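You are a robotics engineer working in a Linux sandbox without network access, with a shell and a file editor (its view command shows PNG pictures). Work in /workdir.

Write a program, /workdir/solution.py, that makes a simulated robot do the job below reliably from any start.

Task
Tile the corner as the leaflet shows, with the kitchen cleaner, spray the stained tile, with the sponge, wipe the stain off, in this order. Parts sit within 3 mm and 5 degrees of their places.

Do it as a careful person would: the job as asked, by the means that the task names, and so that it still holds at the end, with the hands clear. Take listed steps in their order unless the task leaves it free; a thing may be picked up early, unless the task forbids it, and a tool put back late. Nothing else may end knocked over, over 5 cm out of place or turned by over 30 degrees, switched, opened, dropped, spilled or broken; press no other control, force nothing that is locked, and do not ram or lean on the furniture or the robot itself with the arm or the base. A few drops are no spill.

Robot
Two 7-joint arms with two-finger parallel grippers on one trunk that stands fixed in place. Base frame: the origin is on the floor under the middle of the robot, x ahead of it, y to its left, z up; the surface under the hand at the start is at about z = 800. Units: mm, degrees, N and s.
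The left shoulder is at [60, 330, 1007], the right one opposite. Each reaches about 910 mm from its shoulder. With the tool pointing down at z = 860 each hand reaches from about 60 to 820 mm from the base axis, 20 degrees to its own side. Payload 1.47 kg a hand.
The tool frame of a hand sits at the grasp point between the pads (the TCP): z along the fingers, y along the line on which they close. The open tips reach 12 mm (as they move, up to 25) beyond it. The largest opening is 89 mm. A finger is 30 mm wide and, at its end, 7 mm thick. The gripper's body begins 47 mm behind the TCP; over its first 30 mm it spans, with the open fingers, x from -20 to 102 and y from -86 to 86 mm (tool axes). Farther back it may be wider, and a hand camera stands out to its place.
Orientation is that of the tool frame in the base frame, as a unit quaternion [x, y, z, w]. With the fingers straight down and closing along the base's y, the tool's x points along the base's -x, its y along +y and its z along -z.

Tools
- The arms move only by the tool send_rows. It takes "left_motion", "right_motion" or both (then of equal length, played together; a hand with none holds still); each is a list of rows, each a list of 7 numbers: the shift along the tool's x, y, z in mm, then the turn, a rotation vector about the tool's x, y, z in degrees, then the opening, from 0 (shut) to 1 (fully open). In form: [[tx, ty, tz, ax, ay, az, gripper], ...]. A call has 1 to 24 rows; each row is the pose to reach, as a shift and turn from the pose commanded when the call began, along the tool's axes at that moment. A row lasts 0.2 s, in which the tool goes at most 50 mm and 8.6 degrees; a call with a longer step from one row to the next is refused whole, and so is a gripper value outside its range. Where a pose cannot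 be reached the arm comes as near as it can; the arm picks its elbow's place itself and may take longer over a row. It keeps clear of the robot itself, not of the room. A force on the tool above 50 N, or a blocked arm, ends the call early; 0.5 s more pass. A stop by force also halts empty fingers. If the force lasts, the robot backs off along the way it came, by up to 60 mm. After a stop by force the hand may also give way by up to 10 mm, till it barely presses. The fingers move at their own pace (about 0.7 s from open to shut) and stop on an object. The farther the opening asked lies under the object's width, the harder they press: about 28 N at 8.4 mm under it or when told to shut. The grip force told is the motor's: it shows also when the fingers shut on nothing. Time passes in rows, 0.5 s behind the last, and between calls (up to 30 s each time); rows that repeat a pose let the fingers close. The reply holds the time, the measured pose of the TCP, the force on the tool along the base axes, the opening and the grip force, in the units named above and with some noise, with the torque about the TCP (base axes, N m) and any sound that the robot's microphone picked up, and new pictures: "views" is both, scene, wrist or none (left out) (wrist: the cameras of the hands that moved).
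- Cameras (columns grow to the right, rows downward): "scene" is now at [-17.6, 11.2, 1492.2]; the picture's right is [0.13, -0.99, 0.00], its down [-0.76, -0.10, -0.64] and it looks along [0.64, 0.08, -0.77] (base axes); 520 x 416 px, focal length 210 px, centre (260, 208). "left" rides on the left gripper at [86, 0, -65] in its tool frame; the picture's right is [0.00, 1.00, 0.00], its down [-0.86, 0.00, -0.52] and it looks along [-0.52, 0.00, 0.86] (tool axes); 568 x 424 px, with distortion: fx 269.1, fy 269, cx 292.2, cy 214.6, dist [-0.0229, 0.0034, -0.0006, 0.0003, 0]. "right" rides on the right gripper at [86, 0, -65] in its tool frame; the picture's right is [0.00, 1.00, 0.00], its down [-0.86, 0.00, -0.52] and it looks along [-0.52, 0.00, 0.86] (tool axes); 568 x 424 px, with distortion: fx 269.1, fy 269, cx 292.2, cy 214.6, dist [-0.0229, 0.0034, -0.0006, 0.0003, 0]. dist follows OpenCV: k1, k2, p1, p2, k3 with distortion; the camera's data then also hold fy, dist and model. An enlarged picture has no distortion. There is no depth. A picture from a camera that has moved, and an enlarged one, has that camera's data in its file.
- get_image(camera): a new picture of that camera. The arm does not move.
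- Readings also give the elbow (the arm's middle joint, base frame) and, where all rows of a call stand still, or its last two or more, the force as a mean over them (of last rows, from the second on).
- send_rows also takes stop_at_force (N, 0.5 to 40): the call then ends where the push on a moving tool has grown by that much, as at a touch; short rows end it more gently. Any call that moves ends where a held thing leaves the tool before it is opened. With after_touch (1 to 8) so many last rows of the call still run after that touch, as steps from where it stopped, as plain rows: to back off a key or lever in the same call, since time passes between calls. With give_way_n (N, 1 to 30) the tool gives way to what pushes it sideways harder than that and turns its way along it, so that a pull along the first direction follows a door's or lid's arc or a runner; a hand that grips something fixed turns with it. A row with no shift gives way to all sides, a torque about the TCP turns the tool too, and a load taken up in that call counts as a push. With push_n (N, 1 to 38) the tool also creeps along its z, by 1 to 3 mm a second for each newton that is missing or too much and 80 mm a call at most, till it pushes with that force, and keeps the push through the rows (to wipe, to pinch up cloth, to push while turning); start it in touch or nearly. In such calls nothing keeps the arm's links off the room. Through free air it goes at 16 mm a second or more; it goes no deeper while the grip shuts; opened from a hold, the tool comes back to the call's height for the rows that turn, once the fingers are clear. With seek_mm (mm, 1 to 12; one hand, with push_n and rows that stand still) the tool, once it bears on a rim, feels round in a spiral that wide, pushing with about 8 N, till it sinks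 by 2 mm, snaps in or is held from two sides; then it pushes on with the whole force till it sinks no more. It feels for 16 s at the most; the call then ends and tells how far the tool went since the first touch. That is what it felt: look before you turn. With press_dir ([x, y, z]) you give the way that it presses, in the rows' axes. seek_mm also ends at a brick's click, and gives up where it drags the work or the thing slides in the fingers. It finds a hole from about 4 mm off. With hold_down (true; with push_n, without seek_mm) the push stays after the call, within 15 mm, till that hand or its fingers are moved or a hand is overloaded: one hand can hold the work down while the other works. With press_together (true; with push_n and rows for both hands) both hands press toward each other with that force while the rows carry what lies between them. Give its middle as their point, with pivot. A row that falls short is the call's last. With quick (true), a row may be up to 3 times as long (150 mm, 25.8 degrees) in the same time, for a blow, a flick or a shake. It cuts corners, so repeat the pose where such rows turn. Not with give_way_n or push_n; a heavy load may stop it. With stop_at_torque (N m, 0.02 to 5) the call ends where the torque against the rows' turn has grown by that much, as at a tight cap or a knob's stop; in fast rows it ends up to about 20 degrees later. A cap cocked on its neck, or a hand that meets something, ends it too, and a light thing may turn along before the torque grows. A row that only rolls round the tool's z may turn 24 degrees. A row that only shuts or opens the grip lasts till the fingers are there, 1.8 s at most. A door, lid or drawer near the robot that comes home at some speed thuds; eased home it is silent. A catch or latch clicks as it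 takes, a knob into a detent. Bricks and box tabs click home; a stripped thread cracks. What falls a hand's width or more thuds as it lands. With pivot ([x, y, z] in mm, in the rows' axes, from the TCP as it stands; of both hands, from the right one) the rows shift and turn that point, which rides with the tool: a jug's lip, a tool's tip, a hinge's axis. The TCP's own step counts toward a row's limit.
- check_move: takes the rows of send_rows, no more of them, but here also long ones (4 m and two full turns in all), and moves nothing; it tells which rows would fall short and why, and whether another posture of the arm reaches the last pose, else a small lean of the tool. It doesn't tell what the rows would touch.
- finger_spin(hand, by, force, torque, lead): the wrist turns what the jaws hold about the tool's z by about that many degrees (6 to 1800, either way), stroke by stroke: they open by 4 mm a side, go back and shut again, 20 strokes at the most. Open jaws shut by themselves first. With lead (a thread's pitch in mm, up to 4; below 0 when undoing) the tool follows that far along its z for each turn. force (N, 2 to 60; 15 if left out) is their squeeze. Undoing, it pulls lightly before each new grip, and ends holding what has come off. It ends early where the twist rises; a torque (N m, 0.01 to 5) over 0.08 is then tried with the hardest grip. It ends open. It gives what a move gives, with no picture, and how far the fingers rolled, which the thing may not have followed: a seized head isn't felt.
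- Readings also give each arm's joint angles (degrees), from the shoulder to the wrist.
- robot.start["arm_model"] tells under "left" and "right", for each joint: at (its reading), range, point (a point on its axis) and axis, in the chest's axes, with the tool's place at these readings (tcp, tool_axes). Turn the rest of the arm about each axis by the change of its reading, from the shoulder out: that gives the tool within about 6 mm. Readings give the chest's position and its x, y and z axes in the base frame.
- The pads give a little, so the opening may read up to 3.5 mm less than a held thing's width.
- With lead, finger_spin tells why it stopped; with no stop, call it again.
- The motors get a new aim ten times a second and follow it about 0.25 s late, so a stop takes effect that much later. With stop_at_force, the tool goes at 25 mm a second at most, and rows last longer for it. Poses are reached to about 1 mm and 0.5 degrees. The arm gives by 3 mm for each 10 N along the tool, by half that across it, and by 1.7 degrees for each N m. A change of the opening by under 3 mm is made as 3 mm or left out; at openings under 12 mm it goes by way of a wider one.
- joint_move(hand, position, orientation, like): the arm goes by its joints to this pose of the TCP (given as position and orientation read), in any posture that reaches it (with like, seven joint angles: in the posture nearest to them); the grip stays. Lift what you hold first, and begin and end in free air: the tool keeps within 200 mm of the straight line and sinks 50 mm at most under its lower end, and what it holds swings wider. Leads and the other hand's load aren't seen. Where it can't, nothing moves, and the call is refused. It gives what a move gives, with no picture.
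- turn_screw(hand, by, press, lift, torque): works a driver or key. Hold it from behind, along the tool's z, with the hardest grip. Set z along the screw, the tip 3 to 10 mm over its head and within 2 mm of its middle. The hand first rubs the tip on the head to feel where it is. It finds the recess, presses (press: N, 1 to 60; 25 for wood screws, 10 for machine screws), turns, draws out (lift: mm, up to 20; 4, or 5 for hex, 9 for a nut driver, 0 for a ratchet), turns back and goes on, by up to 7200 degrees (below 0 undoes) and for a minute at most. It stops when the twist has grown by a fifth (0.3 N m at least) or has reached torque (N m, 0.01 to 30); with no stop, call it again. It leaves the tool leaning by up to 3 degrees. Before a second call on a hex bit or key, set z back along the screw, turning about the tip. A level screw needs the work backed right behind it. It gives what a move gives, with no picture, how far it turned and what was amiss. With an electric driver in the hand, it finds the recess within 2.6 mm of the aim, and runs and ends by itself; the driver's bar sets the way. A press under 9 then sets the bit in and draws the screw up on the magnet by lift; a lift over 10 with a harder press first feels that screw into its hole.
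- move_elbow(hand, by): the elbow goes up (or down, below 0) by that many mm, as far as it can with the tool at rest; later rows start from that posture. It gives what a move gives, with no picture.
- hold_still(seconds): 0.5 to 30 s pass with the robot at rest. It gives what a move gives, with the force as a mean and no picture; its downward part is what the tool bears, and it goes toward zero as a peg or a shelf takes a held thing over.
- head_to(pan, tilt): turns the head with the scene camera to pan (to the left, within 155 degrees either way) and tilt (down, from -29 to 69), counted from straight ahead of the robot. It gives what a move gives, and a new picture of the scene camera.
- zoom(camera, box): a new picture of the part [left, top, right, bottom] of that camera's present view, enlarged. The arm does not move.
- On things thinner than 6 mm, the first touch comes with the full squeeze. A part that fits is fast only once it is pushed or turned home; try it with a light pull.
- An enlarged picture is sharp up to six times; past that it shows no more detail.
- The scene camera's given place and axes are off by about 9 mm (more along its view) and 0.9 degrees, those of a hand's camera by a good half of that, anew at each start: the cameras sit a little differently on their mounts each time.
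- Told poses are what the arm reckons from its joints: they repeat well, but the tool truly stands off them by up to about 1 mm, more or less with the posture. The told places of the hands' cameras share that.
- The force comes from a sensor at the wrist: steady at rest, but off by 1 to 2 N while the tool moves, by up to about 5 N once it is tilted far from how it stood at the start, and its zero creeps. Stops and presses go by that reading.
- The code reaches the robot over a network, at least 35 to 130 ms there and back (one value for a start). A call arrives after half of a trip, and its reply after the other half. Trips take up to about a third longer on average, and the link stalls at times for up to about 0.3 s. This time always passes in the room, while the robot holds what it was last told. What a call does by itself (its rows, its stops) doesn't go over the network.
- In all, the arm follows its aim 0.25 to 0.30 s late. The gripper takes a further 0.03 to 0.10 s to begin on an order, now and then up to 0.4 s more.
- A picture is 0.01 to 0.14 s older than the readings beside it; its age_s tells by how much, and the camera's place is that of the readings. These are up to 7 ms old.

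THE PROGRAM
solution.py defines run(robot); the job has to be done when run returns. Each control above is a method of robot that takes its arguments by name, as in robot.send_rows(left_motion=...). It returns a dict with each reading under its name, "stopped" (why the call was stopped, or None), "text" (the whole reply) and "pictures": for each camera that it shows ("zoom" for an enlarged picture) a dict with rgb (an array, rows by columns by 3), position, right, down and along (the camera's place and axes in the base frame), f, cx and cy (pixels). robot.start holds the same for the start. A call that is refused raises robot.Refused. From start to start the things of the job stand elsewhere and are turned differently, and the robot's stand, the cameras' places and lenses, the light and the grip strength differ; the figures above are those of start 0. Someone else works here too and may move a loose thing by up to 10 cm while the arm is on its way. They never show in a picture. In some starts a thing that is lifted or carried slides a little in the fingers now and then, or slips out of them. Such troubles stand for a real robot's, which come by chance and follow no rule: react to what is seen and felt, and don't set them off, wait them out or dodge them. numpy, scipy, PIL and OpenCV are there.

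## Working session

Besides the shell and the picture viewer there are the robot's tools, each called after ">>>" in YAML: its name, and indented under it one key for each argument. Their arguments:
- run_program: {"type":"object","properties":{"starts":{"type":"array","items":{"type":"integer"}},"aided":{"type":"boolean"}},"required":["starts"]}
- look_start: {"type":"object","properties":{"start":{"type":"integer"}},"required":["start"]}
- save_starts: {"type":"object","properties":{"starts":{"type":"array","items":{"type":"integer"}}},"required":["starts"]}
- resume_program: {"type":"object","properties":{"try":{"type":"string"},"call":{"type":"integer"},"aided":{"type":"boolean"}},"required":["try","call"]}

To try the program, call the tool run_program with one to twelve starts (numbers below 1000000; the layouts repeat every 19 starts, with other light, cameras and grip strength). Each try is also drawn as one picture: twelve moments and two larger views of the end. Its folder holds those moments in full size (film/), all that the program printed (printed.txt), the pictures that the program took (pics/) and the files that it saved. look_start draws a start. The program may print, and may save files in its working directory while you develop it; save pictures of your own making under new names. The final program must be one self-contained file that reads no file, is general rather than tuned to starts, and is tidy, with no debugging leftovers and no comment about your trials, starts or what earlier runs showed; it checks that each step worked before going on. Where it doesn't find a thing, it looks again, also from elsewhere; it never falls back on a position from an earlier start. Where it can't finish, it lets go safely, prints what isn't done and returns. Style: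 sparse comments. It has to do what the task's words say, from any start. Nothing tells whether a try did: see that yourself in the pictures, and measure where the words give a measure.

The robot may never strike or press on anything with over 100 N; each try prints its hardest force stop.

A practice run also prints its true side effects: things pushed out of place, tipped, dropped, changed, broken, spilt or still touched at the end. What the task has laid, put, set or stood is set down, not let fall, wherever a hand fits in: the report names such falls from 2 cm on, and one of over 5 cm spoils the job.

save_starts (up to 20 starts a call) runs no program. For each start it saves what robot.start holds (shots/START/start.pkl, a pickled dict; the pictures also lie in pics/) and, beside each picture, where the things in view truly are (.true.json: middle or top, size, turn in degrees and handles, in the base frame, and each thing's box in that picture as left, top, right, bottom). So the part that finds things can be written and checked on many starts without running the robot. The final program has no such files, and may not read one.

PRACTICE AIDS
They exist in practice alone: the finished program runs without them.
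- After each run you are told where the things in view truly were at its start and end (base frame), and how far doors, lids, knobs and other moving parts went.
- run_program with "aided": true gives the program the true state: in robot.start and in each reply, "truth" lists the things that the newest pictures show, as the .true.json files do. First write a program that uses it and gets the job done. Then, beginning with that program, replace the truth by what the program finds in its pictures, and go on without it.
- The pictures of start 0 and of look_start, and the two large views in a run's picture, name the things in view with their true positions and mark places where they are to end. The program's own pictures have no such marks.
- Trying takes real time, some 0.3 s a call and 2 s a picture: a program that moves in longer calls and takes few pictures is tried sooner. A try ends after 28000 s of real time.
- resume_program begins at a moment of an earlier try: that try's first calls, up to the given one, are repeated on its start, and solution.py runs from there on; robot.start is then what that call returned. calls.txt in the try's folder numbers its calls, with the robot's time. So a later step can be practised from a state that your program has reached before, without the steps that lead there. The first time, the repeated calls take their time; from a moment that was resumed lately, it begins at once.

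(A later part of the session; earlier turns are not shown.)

```bash
cd /workdir; cat src/m_floor.py src/n_skirting.py
```

```text
WHITE, GREY = (113, 55), (113, 35.7)
TILE, SUPPLY, DEPTH = 10, -6, 9.5


@dataclass
class Cell:
    """A floor cell. Its tile is fed, tipped by `roll`, into the corner that lies toward `along` and `across`."""
    hand: str
    size: tuple
    middle: np.ndarray
    along: np.ndarray
    across: np.ndarray
    heading: float
    roll: float

    def tipped(self, pitch):
        return leaning(self.along, pitch) @ leaning(self.across, self.roll) @ tool(self.heading)


CELLS = [Cell('right', WHITE, -Y * 145, X, Y, 180, 25), Cell('right', WHITE, -Y * 87, X, Y, 180, 8),
         Cell('left', WHITE, Y * 87, X, Y, -180, 7), Cell('left', WHITE, Y * 145, X, Y, -180, 8),
         Cell('left', GREY, X * PITCH / 3, -Y, -X, -90, 26), Cell('left', GREY, X * 0, -Y, -X, -90, 10),
         Cell('right', GREY, -X * PITCH / 3, Y, -X, 90, 10)]


def in_a_cell(p, yaw):
    return any(np.linalg.norm((p - cell.middle)[:2]) < 16 and abs(wrap(yaw - azimuth(cell.along), 180)) < 13 for cell in CELLS)


def loose_tiles(view, size, centre, half, step):
    """Tiles of this size that lie outside the cells, as (middle of the top, yaw), the clearest first."""
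    found = sorted(((*item, kind) for kind in (WHITE, GREY)
                    for item in rectangles(view, kind, centre, half, range(0, 180, 6), glazed, step)), key=lambda item: -item[0])
    tiles = []
    for i, (score, p, yaw, kind) in enumerate(found):
        rival = any(np.linalg.norm(p - other[1]) < 30 for other in found[:i])
        if kind == size and score > 0.45 and not rival and not in_a_cell(p, yaw):
            p, R, share = fit_face([view], size, p, rot(Z, yaw), (10, 0.1, 0.1, 30))
            if share.mean() > 0.6 and -25 < p[2] < 30:
                tiles.append((p, azimuth(R[:, 0])))
    return tiles


def tile_guesses(arm, size, near):
    """Where tiles of this size seem to lie: near where one was lost, else on the arm's own side, else anywhere."""
    if near is not None:
        view = arm.look_from(*gaze(vec(*near[:2], SUPPLY), tool(-90 * arm.sign, 70), 270))
        yield from loose_tiles(view, size, vec(*near[:2], TILE), (110, 110), 1.5)
    across = []
    for x, y, heading in ((-45, 245, 90), (-90, 40, 110), (-50, 290, 30), (-90, -100, 90), (-120, 200, 150)):
        centre = vec(x, y * arm.sign, SUPPLY)
        view = arm.look_from(*gaze(centre, tool(-heading * arm.sign, 62), 340))
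        for p, yaw in sorted(loose_tiles(view, size, centre, (170, 230), 2), key=lambda tile: -tile[0][1] * arm.sign):
            if abs(p[0]) < BACK and abs(p[1]) < -SIDE:
                continue
            if (p[1] - 65) * arm.sign > 0:
                yield p, yaw
            else:
                across.append((p, yaw))
    yield from across


def tile_hold(arm, p, yaw):
    """The hand's axes for a tile: the way round that suits the wrist, and leaning away from the rack."""
    middle = arm.bearing(p) - 65 * arm.sign
    return leaning(-X, 4 * (p[1] < SIDE - 50)) @ tool(middle + wrap(yaw - middle, 180))


def sight_tile(arm, size, p, yaw):
    """Hovers over a supposed tile till it lies right under the hand; None if there is none."""
    for _ in range(4):
        if arm.spare(p + Z * 165, tile_hold(arm, p, yaw)) < 5:
            return None
        view = arm.look_from(p + Z * 112, tile_hold(arm, p, yaw), size[1] + 16)
        tiles = loose_tiles(view, size, p, (100, 100), 1.5)
        if not tiles:
            return None
        old, (p, yaw) = p, min(tiles, key=lambda tile: np.linalg.norm(tile[0] - p))
        if np.linalg.norm((p - old)[:2]) < 15:
            return view, p, yaw
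    return None


def pick_tile(arm, size, near):
    """Takes a tile by its long sides; returns where the middle of its top is in the tool's axes."""
    for guess in tile_guesses(arm, size, near):
        sighting = sight_tile(arm, size, *guess)
        if sighting is None:
            continue
        view, p, yaw = sighting
        R = tile_hold(arm, p, yaw)
        # The narrow tiles lie by the basin: held off their middle, they keep the camera clear of it.
        hold = vec(25 * (size == GREY), 0, tip(size[1]) - DEPTH)
        top = arm.probe(p - R[:, 0] * hold[0], R, beyond=7, wary=True)
        if top is None or abs(top - p[2]) > 7:
            continue
        p, face, _ = fit_face([view], size, vec(*p[:2], top), rot(Z, yaw), (0.01, 0.1, 0.1, 30))
        R = tile_hold(arm, p, azimuth(face[:, 0]))
        arm.go(p - R @ (hold + Z * (DEPTH + 5)), R)
        arm.grip(size[1] + 7)
        if arm.feel(R[:, 2], DEPTH + 5, 0, force=7, step=3):
            hold[2] = (p - arm.p) @ R[:, 2]
        if hold[2] < tip(size[1]) - 4 and abs(arm.grip(0) - size[1]) < 3.5:
            return hold
        arm.grip(size[1] + 6)
        arm.shift(Z * 30)
    raise Trouble('no floor tile for the next cell could be taken')


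def lay_tile(arm, cell, hold):
    """Dips a corner of the tile into its cell, feels for the two ribs there and lets it down."""
    (length, width), u, v = cell.size, cell.along, cell.across
    flat, R = tool(cell.heading), cell.tipped(6.5 if cell.roll < 15 else 9)
    corner = hold + flat.T @ (u * length / 2 + v * width / 2 - Z * TILE)
    p = cell.middle + u * (length / 2 - 3) + v * (width / 2 - 2 - 3.5 * np.tan(np.radians(cell.roll))) + Z * 1.5 - R @ corner
    clear = v * 60 * (cell.roll > 15)
    start, held = arm.aim, arm.aim_R
    arm.go(vec(*(start - held[:, 2] * 65)[:2], 70), step=10)
    arm.follow([(vec(min(start[0], -35), max(start[1], -120), 70), held), (vec(*(p + clear)[:2], 70), flat),
                (p + clear * 0.3 + Z * 24, R), (p + Z * 14, R)], step=25)
    arm.go(p + Z * 9, step=5)
    arm.feel(-Z, 10.5, 3, force=3)
    arm.shift(Z * 1.8)
    arm.feel(u, 3.5, force=3, step=0.6)
    arm.feel(v, 2.5, 4, force=3, step=0.6)
    arm.grip(width + 4)
    arm.shift(-arm.R[:, 2] * 25, step=10)


def drag(arm, cell, downhill):
    """Slides a tile off a rib by pressing on its raised side with the flat ends of the shut fingers."""
    held, white = arm.aim_R, cell.size == WHITE
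    R, room = tool(-arm.sign * (90 if white else 180)), ((-45, -12, 0), (15, 12, 0)) if white else ((-4, -45, 0), (2, 45, 0))
    p = cell.middle + np.clip(-50 * downhill, *room) + Z * (TILE + tip(0))
    arm.go(arm.aim - held[:, 2] * 90, step=30)
    arm.follow([(p + Z * 100, R), (p + Z * 16, R)], step=30)
    if arm.touch(p - Z * 4):
        arm.follow([(arm.aim, R)] * 6 + [(arm.aim + downhill * 9, R)], step=0.5, push_n=7)
    arm.shift(Z * 100, step=20)
    arm.go(cell.middle - held[:, 2] * 130, held)


def seat_tile(arm, cell):
    """Feels whether the tile lies flat in its cell, and drags it off a rib that it rests on; False if it lies elsewhere."""
    R, u, v = cell.tipped(5.5), cell.along, cell.across
    for attempt in range(6):
        heights = [arm.probe(cell.middle + Z * TILE + d, R, 12, 6) for d in (0, -u * 42, v * cell.size[1] * 0.33)]
        if None in heights or max(heights) > TILE + 10:
            return False
        middle, end, side = heights
        if max(heights) < TILE + 2.2 and np.ptp(heights) < 0.9:
            return True
        downhill = u * (end - middle) / 0.37 + v * (middle - side) / 0.33
        drag(arm, cell, unit(downhill + rot(Z, 90 * attempt) @ (u + v) * 0.5))
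    raise Trouble('a floor tile would not lie flat in its cell')


def tile_floor(arm, cell):
    near = None
    for _ in range(6):
        try:
            lay_tile(arm, cell, pick_tile(arm, cell.size, near))
        except Slipped:
            near = arm.p
            continue
        seated = seat_tile(arm, cell)
        arm.go(arm.aim - arm.aim_R[:, 2] * 90, step=30)
        if seated:
            return
        near = cell.middle
    raise Trouble('a floor tile would not go into its cell')


RACK, LENGTH, HEIGHT, THICK, SEATED_TOP = vec(-66, -302, 81), 113, 105, 9, 90.5
STAINED = 50


@dataclass
class Slot:
    """A slot at the foot of a wall. Its tile is fed, leaning `out`, into the end that lies toward `along`."""
    foot: np.ndarray
    out: np.ndarray
    along: np.ndarray
    filled: bool = False

    @property
    def edge(self):
        return self.foot + self.out * THICK + Z * (SEATED_TOP - RIB)

    def upright(self, arm):
        """The steepest hand that reaches the slot."""
        hands = [tool(azimuth(self.out) - 90, pitch) for pitch in (90, 75, 60, 50)]
        return next((R for R in hands if arm.spare(self.foot + Z * 140, R) > 15), hands[-1])

    def hemmed(self, slots):
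        return any(slot.filled and np.allclose(slot.foot, self.foot + self.along * PITCH) for slot in slots)


def sight_skirting(arm, near):
    """The middle of the top edge of the foremost tile in the rack, its yaw, and whether it is stained."""
    for offset in ((0, 0, 0), (-40, 20, 20), (50, -20, 0), (0, 70, 30), (0, -70, 30)):
        p = near + offset
        for _ in range(3):
            view = arm.look_from(p + vec(-50, 0, 64), tool(180))
            found = spot_standing(view, vec(*p[:2], RACK[2]), (110, 80))
            if found is None:
                break
            middle, R = found
            old, p = p, vec(*(middle - R[:, 2] * THICK / 2)[:2], RACK[2])
            if np.linalg.norm(p - old) < 15:
                return p, azimuth(-R[:, 2]), stain(view, middle, R) > STAINED
    raise Trouble('no skirting tile was found in the rack')


def pick_skirting(arm, top, R):
    """Takes a tile by its upper edge; returns where the middle of its lower edge is in the tool's axes, or None."""
    p = top - Z * (12 - 8 * abs(R[2, 0])) - R[:, 2] * tip(THICK)
    arm.hop(p + Z * 25, R, 25, height=p[2] + 50)
    if arm.touch(p, force=6, step=4) or abs(arm.grip(0) - THICK) > 3.5:
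        arm.grip(25)
        arm.shift(Z * 40)
        return None
    return R.T @ (top - Z * HEIGHT - arm.p)


def stand_skirting(arm, slot, upright, hold, hemmed):
    """Sets the tile's lower edge against the wall, dips one corner into the slot, levels it and lets it slide home."""
    u, n = slot.along, slot.out
    spot = slot.foot + n * 38 + Z * (TILE - RIB + 14) - upright @ hold
    high = WALL_TOP + 18 - (upright @ hold)[2]
    arm.follow([(arm.aim + Z * 30, arm.aim_R)], step=12)
    arm.follow([(vec(*arm.aim[:2], high), arm.aim_R), (vec(*(spot + n * 30)[:2], high), upright), (spot, upright)], step=25, turn=6)
    if not arm.feel(-Z, 14, 4):
        raise Slipped('the skirting tile is not in the hand')
    hold = upright.T @ vec(*(upright @ hold)[:2], TILE + 0.4 - arm.p[2])
    arm.shift(Z * 12)

    def pose(along, out, up, roll):
        M = leaning(n, 7) @ leaning(u, roll)
        corner = slot.foot + u * (LENGTH / 2 + along) + n * out + Z * up
        return corner - M @ (u * LENGTH / 2 - n * THICK / 2 + upright @ hold), M @ upright

    room, roll = (0, 1.5) if hemmed else (2, 3)
    for nudge, press in ((0, 1.5), (-2.5, 2.5), (0, 3.5), (-5, 3.5), (2.5, 3.5)):
        arm.follow([pose(nudge + room, 12, 14, roll), pose(nudge + room, 4, 13, roll)], step=10, turn=3)
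        arm.resync()
        arm.follow([pose(nudge + room, -press, 12, roll), pose(nudge - 2, -press, 6, roll)], step=2)
        arm.touch(*pose(nudge - 2, -press, -2, roll), force=5)
        if arm.p[2] < pose(0, 0, -1, roll)[0][2]:
            arm.go(*pose(nudge - 2, -0.3, -2, roll))
            arm.touch(*pose(nudge - 2, -0.3, -7.5, roll), force=2.5, step=0.5)
            if arm.p[2] < pose(0, 0, -4.3, roll)[0][2]:
                arm.follow([pose(nudge + 2.2, -0.3, -7.5, roll), pose(nudge + 1.4, -0.3, -7.5, 0.5)], step=1, turn=0.5)
                arm.grip(14)
                arm.shift(Z * 40, step=10)
                return
        arm.go(*pose(nudge, 0, 14, roll), step=3, turn=1)
    raise Trouble('a skirting tile would not go into its slot')


def right_skirting(arm, slot):
    """Brings the shut fingers close to the tile's glaze, so that it tips back if it leans out."""
    n = slot.out
    R = leaning(n, 25) @ slot.upright(arm)
    front = slot.edge + n * 9 - Z * 12 - R[:, 2] * tip(0)
    arm.follow([(front + n * 20 + Z * 45, R), (front + n * 20, R)], 0, step=20)
    arm.touch(front, step=2)
    arm.go(front + n * 4, step=1)
    arm.go(front + n * 15 + Z * 60, step=15)


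def seat_skirting(arm, slot):
    """Feels whether the tile is down, and drags it off a divider that it rests on; False if the slot is empty."""
    R, u, edge = leaning(slot.out, 25) @ slot.upright(arm), slot.along, slot.edge + slot.out * 6
    for attempt in range(6):
        height = arm.probe(edge, R, 22, 8)
        if height is None:
            return False
        if height < SEATED_TOP + 2.5:
            right_skirting(arm, slot)
            return True
        ahead, behind = (arm.probe(edge + way * 30, R, 25, 8) or 0 for way in (u, -u))
        downhill = u * np.sign(behind - ahead + rot(Z, 120 * attempt)[1, 0])
        arm.shift((u - downhill) * 30)
        if arm.touch(arm.aim - Z * 30):
            arm.follow([(arm.aim, R)] * 5 + [(arm.aim + downhill * 34, R)], step=2, push_n=7)
        arm.shift(Z * 40, step=5)
    raise Trouble('a skirting tile would not sink into its slot')


def tile_walls(arm):
    slots = [*(Slot(vec(BACK, i * PITCH, RIB), -X, Y * (i or 1)) for i in (0, 1, -1)), Slot(vec(0, SIDE, RIB), Y, -X)]
    near, failures = RACK, 0
    while not all(slot.filled for slot in slots):
        top, yaw, stained = sight_skirting(arm, near)
        slot = next((slot for slot in slots[not stained:] if not slot.filled), slots[0])
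        upright, near = slot.upright(arm), top
        try:
            hold = pick_skirting(arm, top, rot(Z, 180 + yaw - azimuth(slot.out)) @ upright)
            if hold is None:
                raise Slipped('a skirting tile could not be taken')
            stand_skirting(arm, slot, upright, hold, slot.hemmed(slots))
        except Slipped:
            failures += 1
            if failures > 6:
                raise
            continue
        if not seat_skirting(arm, slot):
            raise Trouble('a skirting tile does not sit in its slot')
        slot.filled, near = True, top + X * 48
```

```bash
cd /workdir; cat src/c_eye.py src/d_panel.py src/e_faces.py src/f_things.py
```

```text
class View:
    """A picture from a hand's camera. Colours are log brightness, red over blue, and green over both."""

    def __init__(self, arm, picture):
        self.arm, self.picture = arm, picture
        self.p, self.R = arm.p, arm.R
        self.told = arm.local(picture['position'])
        self.told_axes = arm.axes.T @ vec(picture['right'], picture['down'], picture['along']).T
        r, g, b = np.log(cv2.GaussianBlur(picture['rgb'].astype('f4'), (0, 0), 0.7) + 6).transpose(2, 0, 1)
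        self.colours = np.dstack([(r + g + b) / 3, r - b, g - (r + b) / 2])
        self.free = np.zeros(r.shape, 'u1')
        self.free[3:-3, 3:-3] = 1
        w, z = arm.width / 2, tip(arm.width)
        outline = [(w - 3, z + 3), (w + 12, z + 3), (w + 24, z - 45), (w + 45, z - 62), (w - 22, z - 70), (w - 4, z - 48)]
        for side in (1, -1):
            finger = vec(*[(x, side * y, z) for x in (-17, 17) for y, z in outline])
            uv = self.project(self.p + finger @ self.R.T).clip(-3000, 3000)
            cv2.fillPoly(self.free, [uv[:6].astype('i4')], 0)
            cv2.fillPoly(self.free, [uv[6:].astype('i4')], 0)
            for i in range(6):
                cv2.fillConvexPoly(self.free, uv[[i, (i + 1) % 6, (i + 1) % 6 + 6, i + 6]].astype('i4'), 0)

    @property
    def eye(self):
        return self.told + self.R @ self.arm.mount[:3]

    def project(self, points):
        pic = self.picture
        q = (points - self.eye) @ (self.R @ turned(self.arm.mount[3:]) @ self.R.T @ self.told_axes)
        x, y = (np.clip(q[..., i] / np.maximum(q[..., 2], 0.1), -3, 3) for i in (0, 1))
        k1, k2, p1, p2, k3 = pic.get('dist', np.zeros(5))
        r = np.minimum(x * x + y * y, 2.5)
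        u = x * k + 2 * p1 * x * y + p2 * (r + 2 * x * x)
        v = y * k + 2 * p2 * x * y + p1 * (r + 2 * y * y)
        return np.stack([pic['f'] * u + pic['cx'], pic.get('fy', pic['f']) * v + pic['cy']], -1) - 0.5

    def pixels(self, uv):
        """Colours at a table of picture positions; NaN where the fingers or the border are in the way."""
        uv = uv.astype('f4')
        colours = cv2.remap(self.colours, uv, None, cv2.INTER_LINEAR)
        colours[cv2.remap(self.free, uv, None, cv2.INTER_NEAREST) == 0] = np.nan
        return colours

    def sample(self, points):
        return self.pixels(self.project(points))

    def profiles(self, points, along, outward, offsets):
        """Colours across lines through these points, with the points' pixels and the lines' normals."""
        uv = self.project(points)
        t = unit(self.project(points + along) - uv + 1e-9)
        n = t[:, ::-1] * (1, -1)
        n *= np.sign(((self.project(points + outward) - uv) * n).sum(1))[:, None]
        across = uv[:, None] + offsets[..., None] * n[:, None]
        return np.mean([self.pixels(across + k * t[:, None]) for k in (-3, -1.5, 0, 1.5, 3)], 0), uv, n

    def scale(self, points):
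        return self.picture['f'] / np.maximum((points - self.eye) @ self.told_axes[:, 2], 1)


def grid(centre, yaw, half, step):
    """Level points round a centre; the first index runs along that yaw."""
    a, b = (np.arange(-(h // step), h // step + 1) * step for h in half)
    return centre + a[:, None, None] * level(yaw) + b[:, None] * level(yaw + 90)


def peaks(score, offsets):
    """Where each row is highest, between its samples, and how high."""
    score = np.nan_to_num(score, nan=-9)
    rows, k = np.arange(len(score)), score.argmax(1).clip(1, score.shape[1] - 2)
    a, b, c = (score[rows, k + i] for i in (-1, 0, 1))
    at = offsets[rows, k] + np.clip((a - c) / (2 * (a - 2 * b + c) - 1e-9), -1, 1) * (offsets[:, 1] - offsets[:, 0])
    return at, np.where((b >= a) & (b >= c) & (np.minimum(a, c) > -9), b, 0)


def softened(misses, scale):
    """Misses weighted so that stray ones count little in a fit."""
    return np.sign(misses) * scale * np.sqrt(np.log1p((misses / scale) ** 2))


def blocked(points, eye, boxes):
    """Which points lie behind one of these upright boxes, each given as its low and high corner."""
    ray = (eye - points)[:, None, None] + 1e-9
    t = (boxes - points[:, None, None]) / ray
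    enter, leave = t.min(2).max(-1), t.max(2).min(-1)
    return ((enter < leave) & (leave > 0) & (enter < 1)).any(1)


# The panel's frame: origin in the middle of its floor, x toward the back wall.
PITCH, RIB, BACK, SIDE, WALL_TOP = 116, 5, 69.2, -185, 101
WALLS = vec([(BACK - 2, SIDE - 14, -20), (BACK + 14, 188, WALL_TOP + 2)], [(-72, SIDE - 14, -20), (BACK, SIDE + 2, WALL_TOP + 2)])
RIBS = PITCH * vec(*[[(-.5, y, 0), (.5, y, 0)] for y in (-1, -.5, .5, 1, 1.5)],
                   *[[(x, -.5, 0), (x, .5, 0)] for x in (-1 / 6, 1 / 6)], [(-.5, -1.5, 0), (-.5, 1.5, 0)]) + Z * RIB / 3


def rib_points(spacing):
    points, along = [], []
    for a, b in RIBS:
        length = np.linalg.norm(b - a)
        for s in np.arange(6, length - 5, spacing):
            points.append(a + (b - a) * s / length)
            along.append(unit(b - a))
    return vec(*points), vec(*along)


def spot_panel(view, centre, half):
    """Searches the view for the pattern of the dark ribs: how well it matches, its middle and its yaw."""
    points, along = rib_points(4)
    best = -1, None, None
    for yaw, height in product(range(-15, 16, 3), (-10, 0, 10)):
        table = grid(centre + Z * height, yaw, half, 2)
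        light, score = view.sample(table)[..., 0], 0
        for i in (0, 1):
            lines = np.nan_to_num(np.minimum(np.roll(light, 3, i), np.roll(light, -3, i)) - light, nan=0.02).clip(0, 0.15)
            pattern = np.zeros((61, 177), 'f4')
            pattern[tuple(np.round(points[along[:, i] == 0, :2] / 2 + (30, 88)).astype(int).T)] = 1
            score = score + cv2.filter2D(cv2.GaussianBlur(lines, (0, 0), 1), -1, pattern / pattern.sum() - 1 / pattern.size)
        at = np.unravel_index(score.argmax(), score.shape)
        if score[at] > best[0]:
            best = score[at], table[at], yaw
    return best


def fit_panel(arm, views, origin, yaw, reaches, give=0.05):
    """Fits the panel's pose and the error of the camera's mount to the ribs; also tells the share of them found."""
    points, along = rib_points(7)
    across = np.cross(Z, along)
    state, floor = np.r_[origin, yaw, arm.mount], origin[2]
    for reach in reaches:
        origin, turn, seen = state[:3], rot(Z, state[3]), []
        for view in views:
            placed = origin + points @ turn.T
            scale = view.scale(placed)
            offsets = np.linspace(-1, 1, 41) * np.maximum(reach * scale, 2)[:, None]
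            line = placed, along @ turn.T, across @ turn.T
            _, uv, n = view.profiles(*line, offsets)
            half = sum(abs(((view.project(placed + d) - uv) * n).sum(1)) for d in (across @ turn.T, Z * RIB / 2))[:, None]
            light = np.exp([view.profiles(*line, offsets + d)[0][..., 0] for d in (-half - 1, -half + 1, half - 1, half + 1)])
            at, height = peaks((light[0] - light[1] - light[2] + light[3]) / np.fmax.reduce(light, (0, 2))[:, None], offsets)
            ok = (height > 0.12) & ~blocked(points, (view.eye - origin) @ turn, WALLS)
            seen.append((view, points[ok], (uv + at[:, None] * n)[ok], n[ok] / scale[ok, None]))

        def edges(s):
            arm.mount = s[4:]
            return np.concatenate([((view.project(s[:3] + p @ rot(Z, s[3]).T) - uv) * n).sum(1) for view, p, uv, n in seen])

        def misfit(s):
            return np.r_[softened(edges(s), max(reach / 8, 0.4)), (s[2] - floor) / give, s[4:] / (3, 3, 4, 0.4, 0.4, 0.4)]

        state = optimize.least_squares(misfit, state).x
    return state[:3], state[3], (abs(edges(state)) < 0.7).sum() / len(views) / len(points)


def register(arm, origin, yaw):
    """Looks at the empty panel from several sides, touches its floor and makes it the arm's work frame, if it is there."""
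    def view_from(heading, pitch, distance, side):
        target = origin + level(yaw + 90) * side * arm.sign
        return arm.look_from(*gaze(target, tool(yaw - heading * arm.sign, pitch), distance), height=origin[2] + 130)

    arm.mount = np.zeros(6)
    views = [view_from(180, 90, 300, 40)]
    origin, yaw, share = fit_panel(arm, views, *spot_panel(views[0], origin, (120, 240))[1:], (12, 6, 3), give=30)
    for reach in (25, 4):
        floor = share > 0.6 and arm.probe(origin + level(yaw + 90) * 87 * arm.sign, arm.aim_R, reach, reach)
        if not floor:
            return False
        origin = vec(*origin[:2], floor)
    origin, yaw, _ = fit_panel(arm, views, origin, yaw, (12, 6, 3))
    for stance in ((180, 75, 240, 130), (165, 75, 240, -70), (90, 90, 240, -10), (90, 65, 240, 80), (20, 60, 240, 110)):
        views.append(view_from(*stance))
        origin, yaw, _ = fit_panel(arm, views, origin, yaw, (14, 9, 5, 3))
    origin, yaw, share = fit_panel(arm, views, origin, yaw, (2, 1.5))
    if share < 0.5 or np.linalg.norm(arm.mount[:3]) > 20:
        arm.mount = np.zeros(6)
        return False
    arm.neutral = np.nanmedian(views[0].sample(grid(origin, yaw, (50, 160), 4)), (0, 1))
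    arm.rebase(origin, yaw)
    return True


def find_panel(arm, first=None):
    if first and register(arm, *first):
        return
    for x, y in ((400, 100), (400, -80), (400, 220), (520, 60), (300, 60)):
        view = arm.look_from(vec(x, y, 1150), tool(-170 * arm.sign, 85), height=1150)
        score, origin, yaw = spot_panel(view, vec(x + 50, y, 835), (300, 450))
        if score > 0.05 and register(arm, vec(*origin[:2], 835), yaw):
            return
    raise Trouble('the corner panel was not found')


WEIGHTS = vec(1, 1.6, 1.6).astype('f4')


def rectangles(view, size, centre, half, yaws, wanted, step=1.5):
    """Level rectangles of this size with four clear edges and the wanted colour, best first, as (score, middle, yaw)."""
    def mean(image, a, b):
        return cv2.blur(image, (int(b / step) // 2 * 2 + 1, int(a / step) // 2 * 2 + 1))

    found, gap = [], 2
    for yaw in yaws:
        c, s = abs(level(yaw)[:2])
        table = grid(centre, yaw, (c * half[0] + s * half[1] + size[0] / 2 + 9, s * half[0] + c * half[1] + size[1] / 2 + 9), step)
        colours = view.sample(table)
        seen = np.isfinite(colours[..., :1]).astype('f4')
        colours = np.nan_to_num(colours)
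        edges = []
        for i in (0, 1):
            both = np.roll(seen, gap, i) * np.roll(seen, -gap, i)
            jump = (np.roll(colours, gap, i) - np.roll(colours, -gap, i)) * both * WEIGHTS
            box = (0, size[1] * 0.7) if i == 0 else (size[0] * 0.85, 0)
            share = mean(both, *box)
            strength = np.linalg.norm(mean(jump, *box), axis=2) / np.maximum(share, 0.5)
            strength = np.maximum(strength, 0.15 * (share < 0.3))
            edges += [np.roll(strength, round(k * size[i] / 2 / step), i) for k in (-1, 1)]
        inner = size[0] - 8, size[1] - 6
        share = mean(seen, *inner)[..., None]
        inside = mean(colours, *inner) / np.maximum(share, 0.1)
        spread = mean(colours[..., 1:] ** 2, *inner) / np.maximum(share, 0.1) - inside[..., 1:] ** 2
        score = np.sqrt(np.tanh(np.array(edges) / 0.6).prod(0)) ** 0.5 * np.exp(-spread.sum(2) / 0.02)
        score *= (share[..., 0] > 0.85) & wanted(inside - view.arm.neutral) & (abs(table - centre)[..., :2] <= half).all(2)
        for at in zip(*np.nonzero((score > 0.15) & (score == ndimage.maximum_filter(score, 9)))):
            found.append((score[at], table[at], yaw))
    best = []
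    for item in sorted(found, key=lambda item: -item[0]):
        if all((abs((item[1] - p) @ rot(Z, yaw))[:2] > vec(*size) * 0.6 + 5).any() for _, p, yaw in best):
            best.append(item)
    return best


def fit_face(views, size, middle, R, give, sides=4):
    """Fits a rectangle's pose to its edges; `give` is how freely it may shift along its normal and turn about its axes.

    Returns the pose and the share of each edge that was found where the pose has it."""
    points, outward, number = [], [], []
    for i, (d, length, width) in enumerate([(X, *size), (-X, *size), (Y, *size[::-1]), (-Y, *size[::-1])][:sides]):
        for s in np.linspace(-1, 1, 14 if width > 60 else 8) * (width / 2 - 5):
            points.append(d * length / 2 + np.cross(Z, d) * s)
            outward.append(d)
            number.append(i)
    points, outward, number = vec(*points), vec(*outward), np.array(number)
    state = np.zeros(6)
    for reach in (5, 3, 2):
        turn, seen, visible = R @ turned(state[3:]), [], []
        placed = middle + R @ state[:3] + points @ turn.T
        for view in views:
            scale = view.scale(placed)
            offsets = np.linspace(-1, 1, 33) * (reach * scale + 1)[:, None]
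            (first, uv, n), (inner, *_), (outer, *_) = (
                view.profiles(placed, np.cross(Z, outward) @ turn.T, outward @ turn.T, offsets + d) for d in (-2.5, -0.9, 0.9))
            passed = np.fmax.accumulate(np.linalg.norm((first - first[:, :1]) * WEIGHTS, axis=2), 1)
            at, height = peaks(np.linalg.norm((outer - inner) * WEIGHTS, axis=2) * np.exp(-(passed / 0.25) ** 2), offsets)
            clear = np.isfinite(outer[:, 16, 0]) & ~blocked(placed, view.eye, WALLS)
            ok = clear & (height > 0.05)
            seen.append((view, points[ok], (uv + at[:, None] * n)[ok], n[ok] / scale[ok, None], number[ok]))
            visible.append(number[clear])

        def misfit(s):
            edges = [((view.project(middle + R @ s[:3] + p @ (R @ turned(s[3:])).T) - uv) * n).sum(1) for view, p, uv, n, _ in seen]
            return np.concatenate([*edges, s / (30, 30, *give)])

        fit = optimize.least_squares(misfit, state, loss='cauchy', f_scale=max(reach / 5, 0.4))
        state = fit.x
    good = np.concatenate([item[4] for item in seen])[abs(fit.fun[:-6]) < 0.8]
    share = np.bincount(good, minlength=sides) / np.maximum(np.bincount(np.concatenate(visible), minlength=sides), 4)
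    return middle + R @ state[:3], R @ turned(state[3:]), share


def glazed(colour):
    return (abs(colour[..., 1]) < 0.22) & (abs(colour[..., 2]) < 0.15)


def spot_standing(view, centre, half):
    """The middle and axes of the glaze of the nearest skirting tile that faces the view, or None."""
    table = grid(centre, 0, half, 1.5)

    def colour(offsets):
        colours = view.sample(table.reshape(-1, 1, 3) + offsets)
        count = np.isfinite(colours).sum(1)
        return (np.nansum(colours, 1) / np.where(count > 3, count, np.nan)).reshape(table.shape)

    down, along = -Z * np.linspace(10, 85, 10)[:, None], Y * np.linspace(-48, 48, 10)[:, None]
    sides = [np.linalg.norm((colour(down + s * Y * 54) - colour(down + s * Y * 59)) * WEIGHTS, axis=2) for s in (1, -1)]
    top = colour(along + X * 4.5)
    edges = [np.linalg.norm((top - colour(along + d)) * WEIGHTS, axis=2) for d in (X * 13, -Z * 7)]
    score = np.nan_to_num(np.tanh(np.array(sides + edges) / 0.3).prod(0) ** 0.25) * glazed(top - view.arm.neutral)
    good = (score > max(0.35, 0.7 * score.max())) & (score == ndimage.maximum_filter(score, 15))
    for p in table[good]:
        middle, R, share = fit_face([view], (113, 85), p - Z * 42.5, vec(-Y, Z, -X).T, (10, 0.1, 10, 0.1), sides=3)
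        if share.min() > 0.4 and share.mean() > 0.65:
            return middle - R[:, 1] * 10, R
    return None


def stain(view, middle, R):
    """How many square mm of the middle of a skirting tile's face are speckled dark."""
    a, b = np.meshgrid(np.arange(-48, 48.0), np.arange(-26, 26.0))
    light = view.sample(middle + a[..., None] * R[:, 0] + b[..., None] * R[:, 1])[..., 0]
    light = np.nan_to_num(light, nan=np.nanmedian(light))
    return int((cv2.morphologyEx(light, cv2.MORPH_BLACKHAT, np.ones((11, 1)))[5:-5] > 0.1).sum())


def orange(colour):
    return np.clip((colour[..., 1] - 0.55) / 0.4, 0, 1) * np.clip((colour[..., 1] / 2 - colour[..., 2] - 0.25) / 0.15, 0, 1)


def green(colour):
    return (colour[..., 2] > 0.11) & (colour[..., 2] - colour[..., 1] / 2 > 0.05)


def patches(view, wanted, centre, half):
    """Patches of a colour on the level plane through that centre: their points, 2 mm apart, and whether they are seen whole."""
    table = grid(centre, 0, half, 2)
    colours = view.sample(table) - view.arm.neutral
    unseen = ndimage.binary_dilation(np.isnan(colours[..., 0]), border_value=1)
    labels, count = ndimage.label(wanted(colours) > 0.4)
    return [(table[labels == i], not unseen[labels == i].any())
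            for i in np.nonzero(np.bincount(labels.ravel()) > 6)[0] if i]


def spot_sponge(view, centre, half):
    """The middle and yaw of the sponge's green top, or None."""
    for points, whole in patches(view, green, centre, half):
        middle, (a, b), yaw = cv2.minAreaRect(points[:, :2].astype('f4'))
        if whole and 78 < max(a, b) < 104 and 50 < min(a, b) < 72 and 4 * len(points) > 0.88 * a * b:
            return vec(*middle, centre[2]), yaw + 90 * (a < b)
    return None


def prism(width, *outline):
    return vec(*[(x, y, z) for x, z in outline for y in (-width / 2, width / 2)])


def drum(*rings):
    return vec(*[level(a) * r + Z * z for a in range(0, 360, 30) for r, z in rings])


# The cleaner's neck, collar, trigger, nozzle and head, from the middle of its foot, and which of them are orange.
CLEANER = [(drum((12.7, 185), (12.7, 208)), 0), (drum((15.5, 208), (15.5, 226), (11, 240)), 1),
           (prism(10, (36, 243), (45, 243), (45, 201), (41, 201)), 1),
           (prism(13, (43, 251), (43, 265), (58, 251), (58, 265)), 1),
           (prism(25, (-41, 229), (-29, 262), (-20, 269), (43.5, 270), (43.5, 245)), 0)]


def likeness(views, foot, R):
    """How well a cleaner with this foot and these axes explains the orange in the views (0 to 1)."""
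    common, total = 0, 50
    for view in views:
        order = (0, 1, 2, 3, 4) if (view.eye - foot) @ R[:, 0] < 43 else (0, 1, 2, 4, 3)
        outlines = [view.project(foot + CLEANER[i][0] @ R.T) for i in order]
        low, high = (np.vstack(outlines).min(0).astype(int) - 6).clip(0), (np.vstack(outlines).max(0).astype(int) + 7).clip(0)
        window = slice(low[1], high[1]), slice(low[0], high[0])
        free = view.free[window]
        if not free.size:
            total += 200
            continue
        seen = orange(view.colours[window] - view.arm.neutral) * free
        drawn = np.zeros((free.shape[0] * 3, free.shape[1] * 3, 2), 'u1')
        for uv, i in zip(outlines, order):
            cv2.fillConvexPoly(drawn, cv2.convexHull(((uv - low) * 48 + 16).astype('i4')), (255 * CLEANER[i][1], 255), shift=4)
        paint, body = cv2.resize(drawn, free.shape[::-1], interpolation=cv2.INTER_AREA).transpose(2, 0, 1) / 255
        common += 2 * (paint * seen).sum()
        total += (paint ** 2 * free + seen ** 2 * np.maximum(body, 0.5 * cv2.dilate(body, np.ones((9, 9))))).sum()
    return common / total


def polish(misfit, start):
    simplex = start + 4 * np.eye(len(start) + 1, len(start), -1)
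    return optimize.minimize(misfit, start, method='Nelder-Mead', options={'initial_simplex': simplex, 'xatol': 0.2, 'fatol': 0.002})


def spot_held(view, foot, B):
    """The foot of a cleaner held at about this pose and the angle by which it has swung between the pads, or None."""
    def pose(s):
        R = B @ rot(Y, s[2])
        return foot + B @ (s[0], 0, s[1] + 235) - R[:, 2] * 235, R

    def misfit(s):
        return -likeness([view], *pose(s))

    guesses = sorted(product(range(-40, 41, 8), range(-40, 9, 8), range(-20, 21, 10)), key=misfit)[:3]
    best = min((polish(misfit, vec(*guess)) for guess in guesses), key=lambda fit: fit.fun)
    return (pose(best.x)[0], best.x[2]) if best.fun < -0.6 else None


def spot_cleaner(views, centre, half):
    """The foot and nozzle heading of the cleaner, tried round every small orange patch, or None."""
    guesses = []
    for view in views:
        for points, _ in patches(view, orange, centre + Z * 260, vec(*half) + 60):
            if len(points) < 250:
                tries = [np.r_[points.mean(0) - Z * 260 - level(h) * r, h] for h in range(0, 360, 8) for r in (50, 56)]
                guesses += sorted(((likeness(views, t[:3], rot(Z, t[3])), t) for t in tries), key=lambda guess: -guess[0])[:3]
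    fits = [polish(lambda s: 1e-3 * (s[2] - centre[2]) ** 2 - likeness(views, s[:3], rot(Z, s[3])), t)
            for _, t in sorted(guesses, key=lambda guess: -guess[0])[:10]]
    best = min(fits, key=lambda fit: fit.fun, default=None)
    if best is None or best.fun > -0.68:
        return None
    return best.x[:3], wrap(best.x[3])
```

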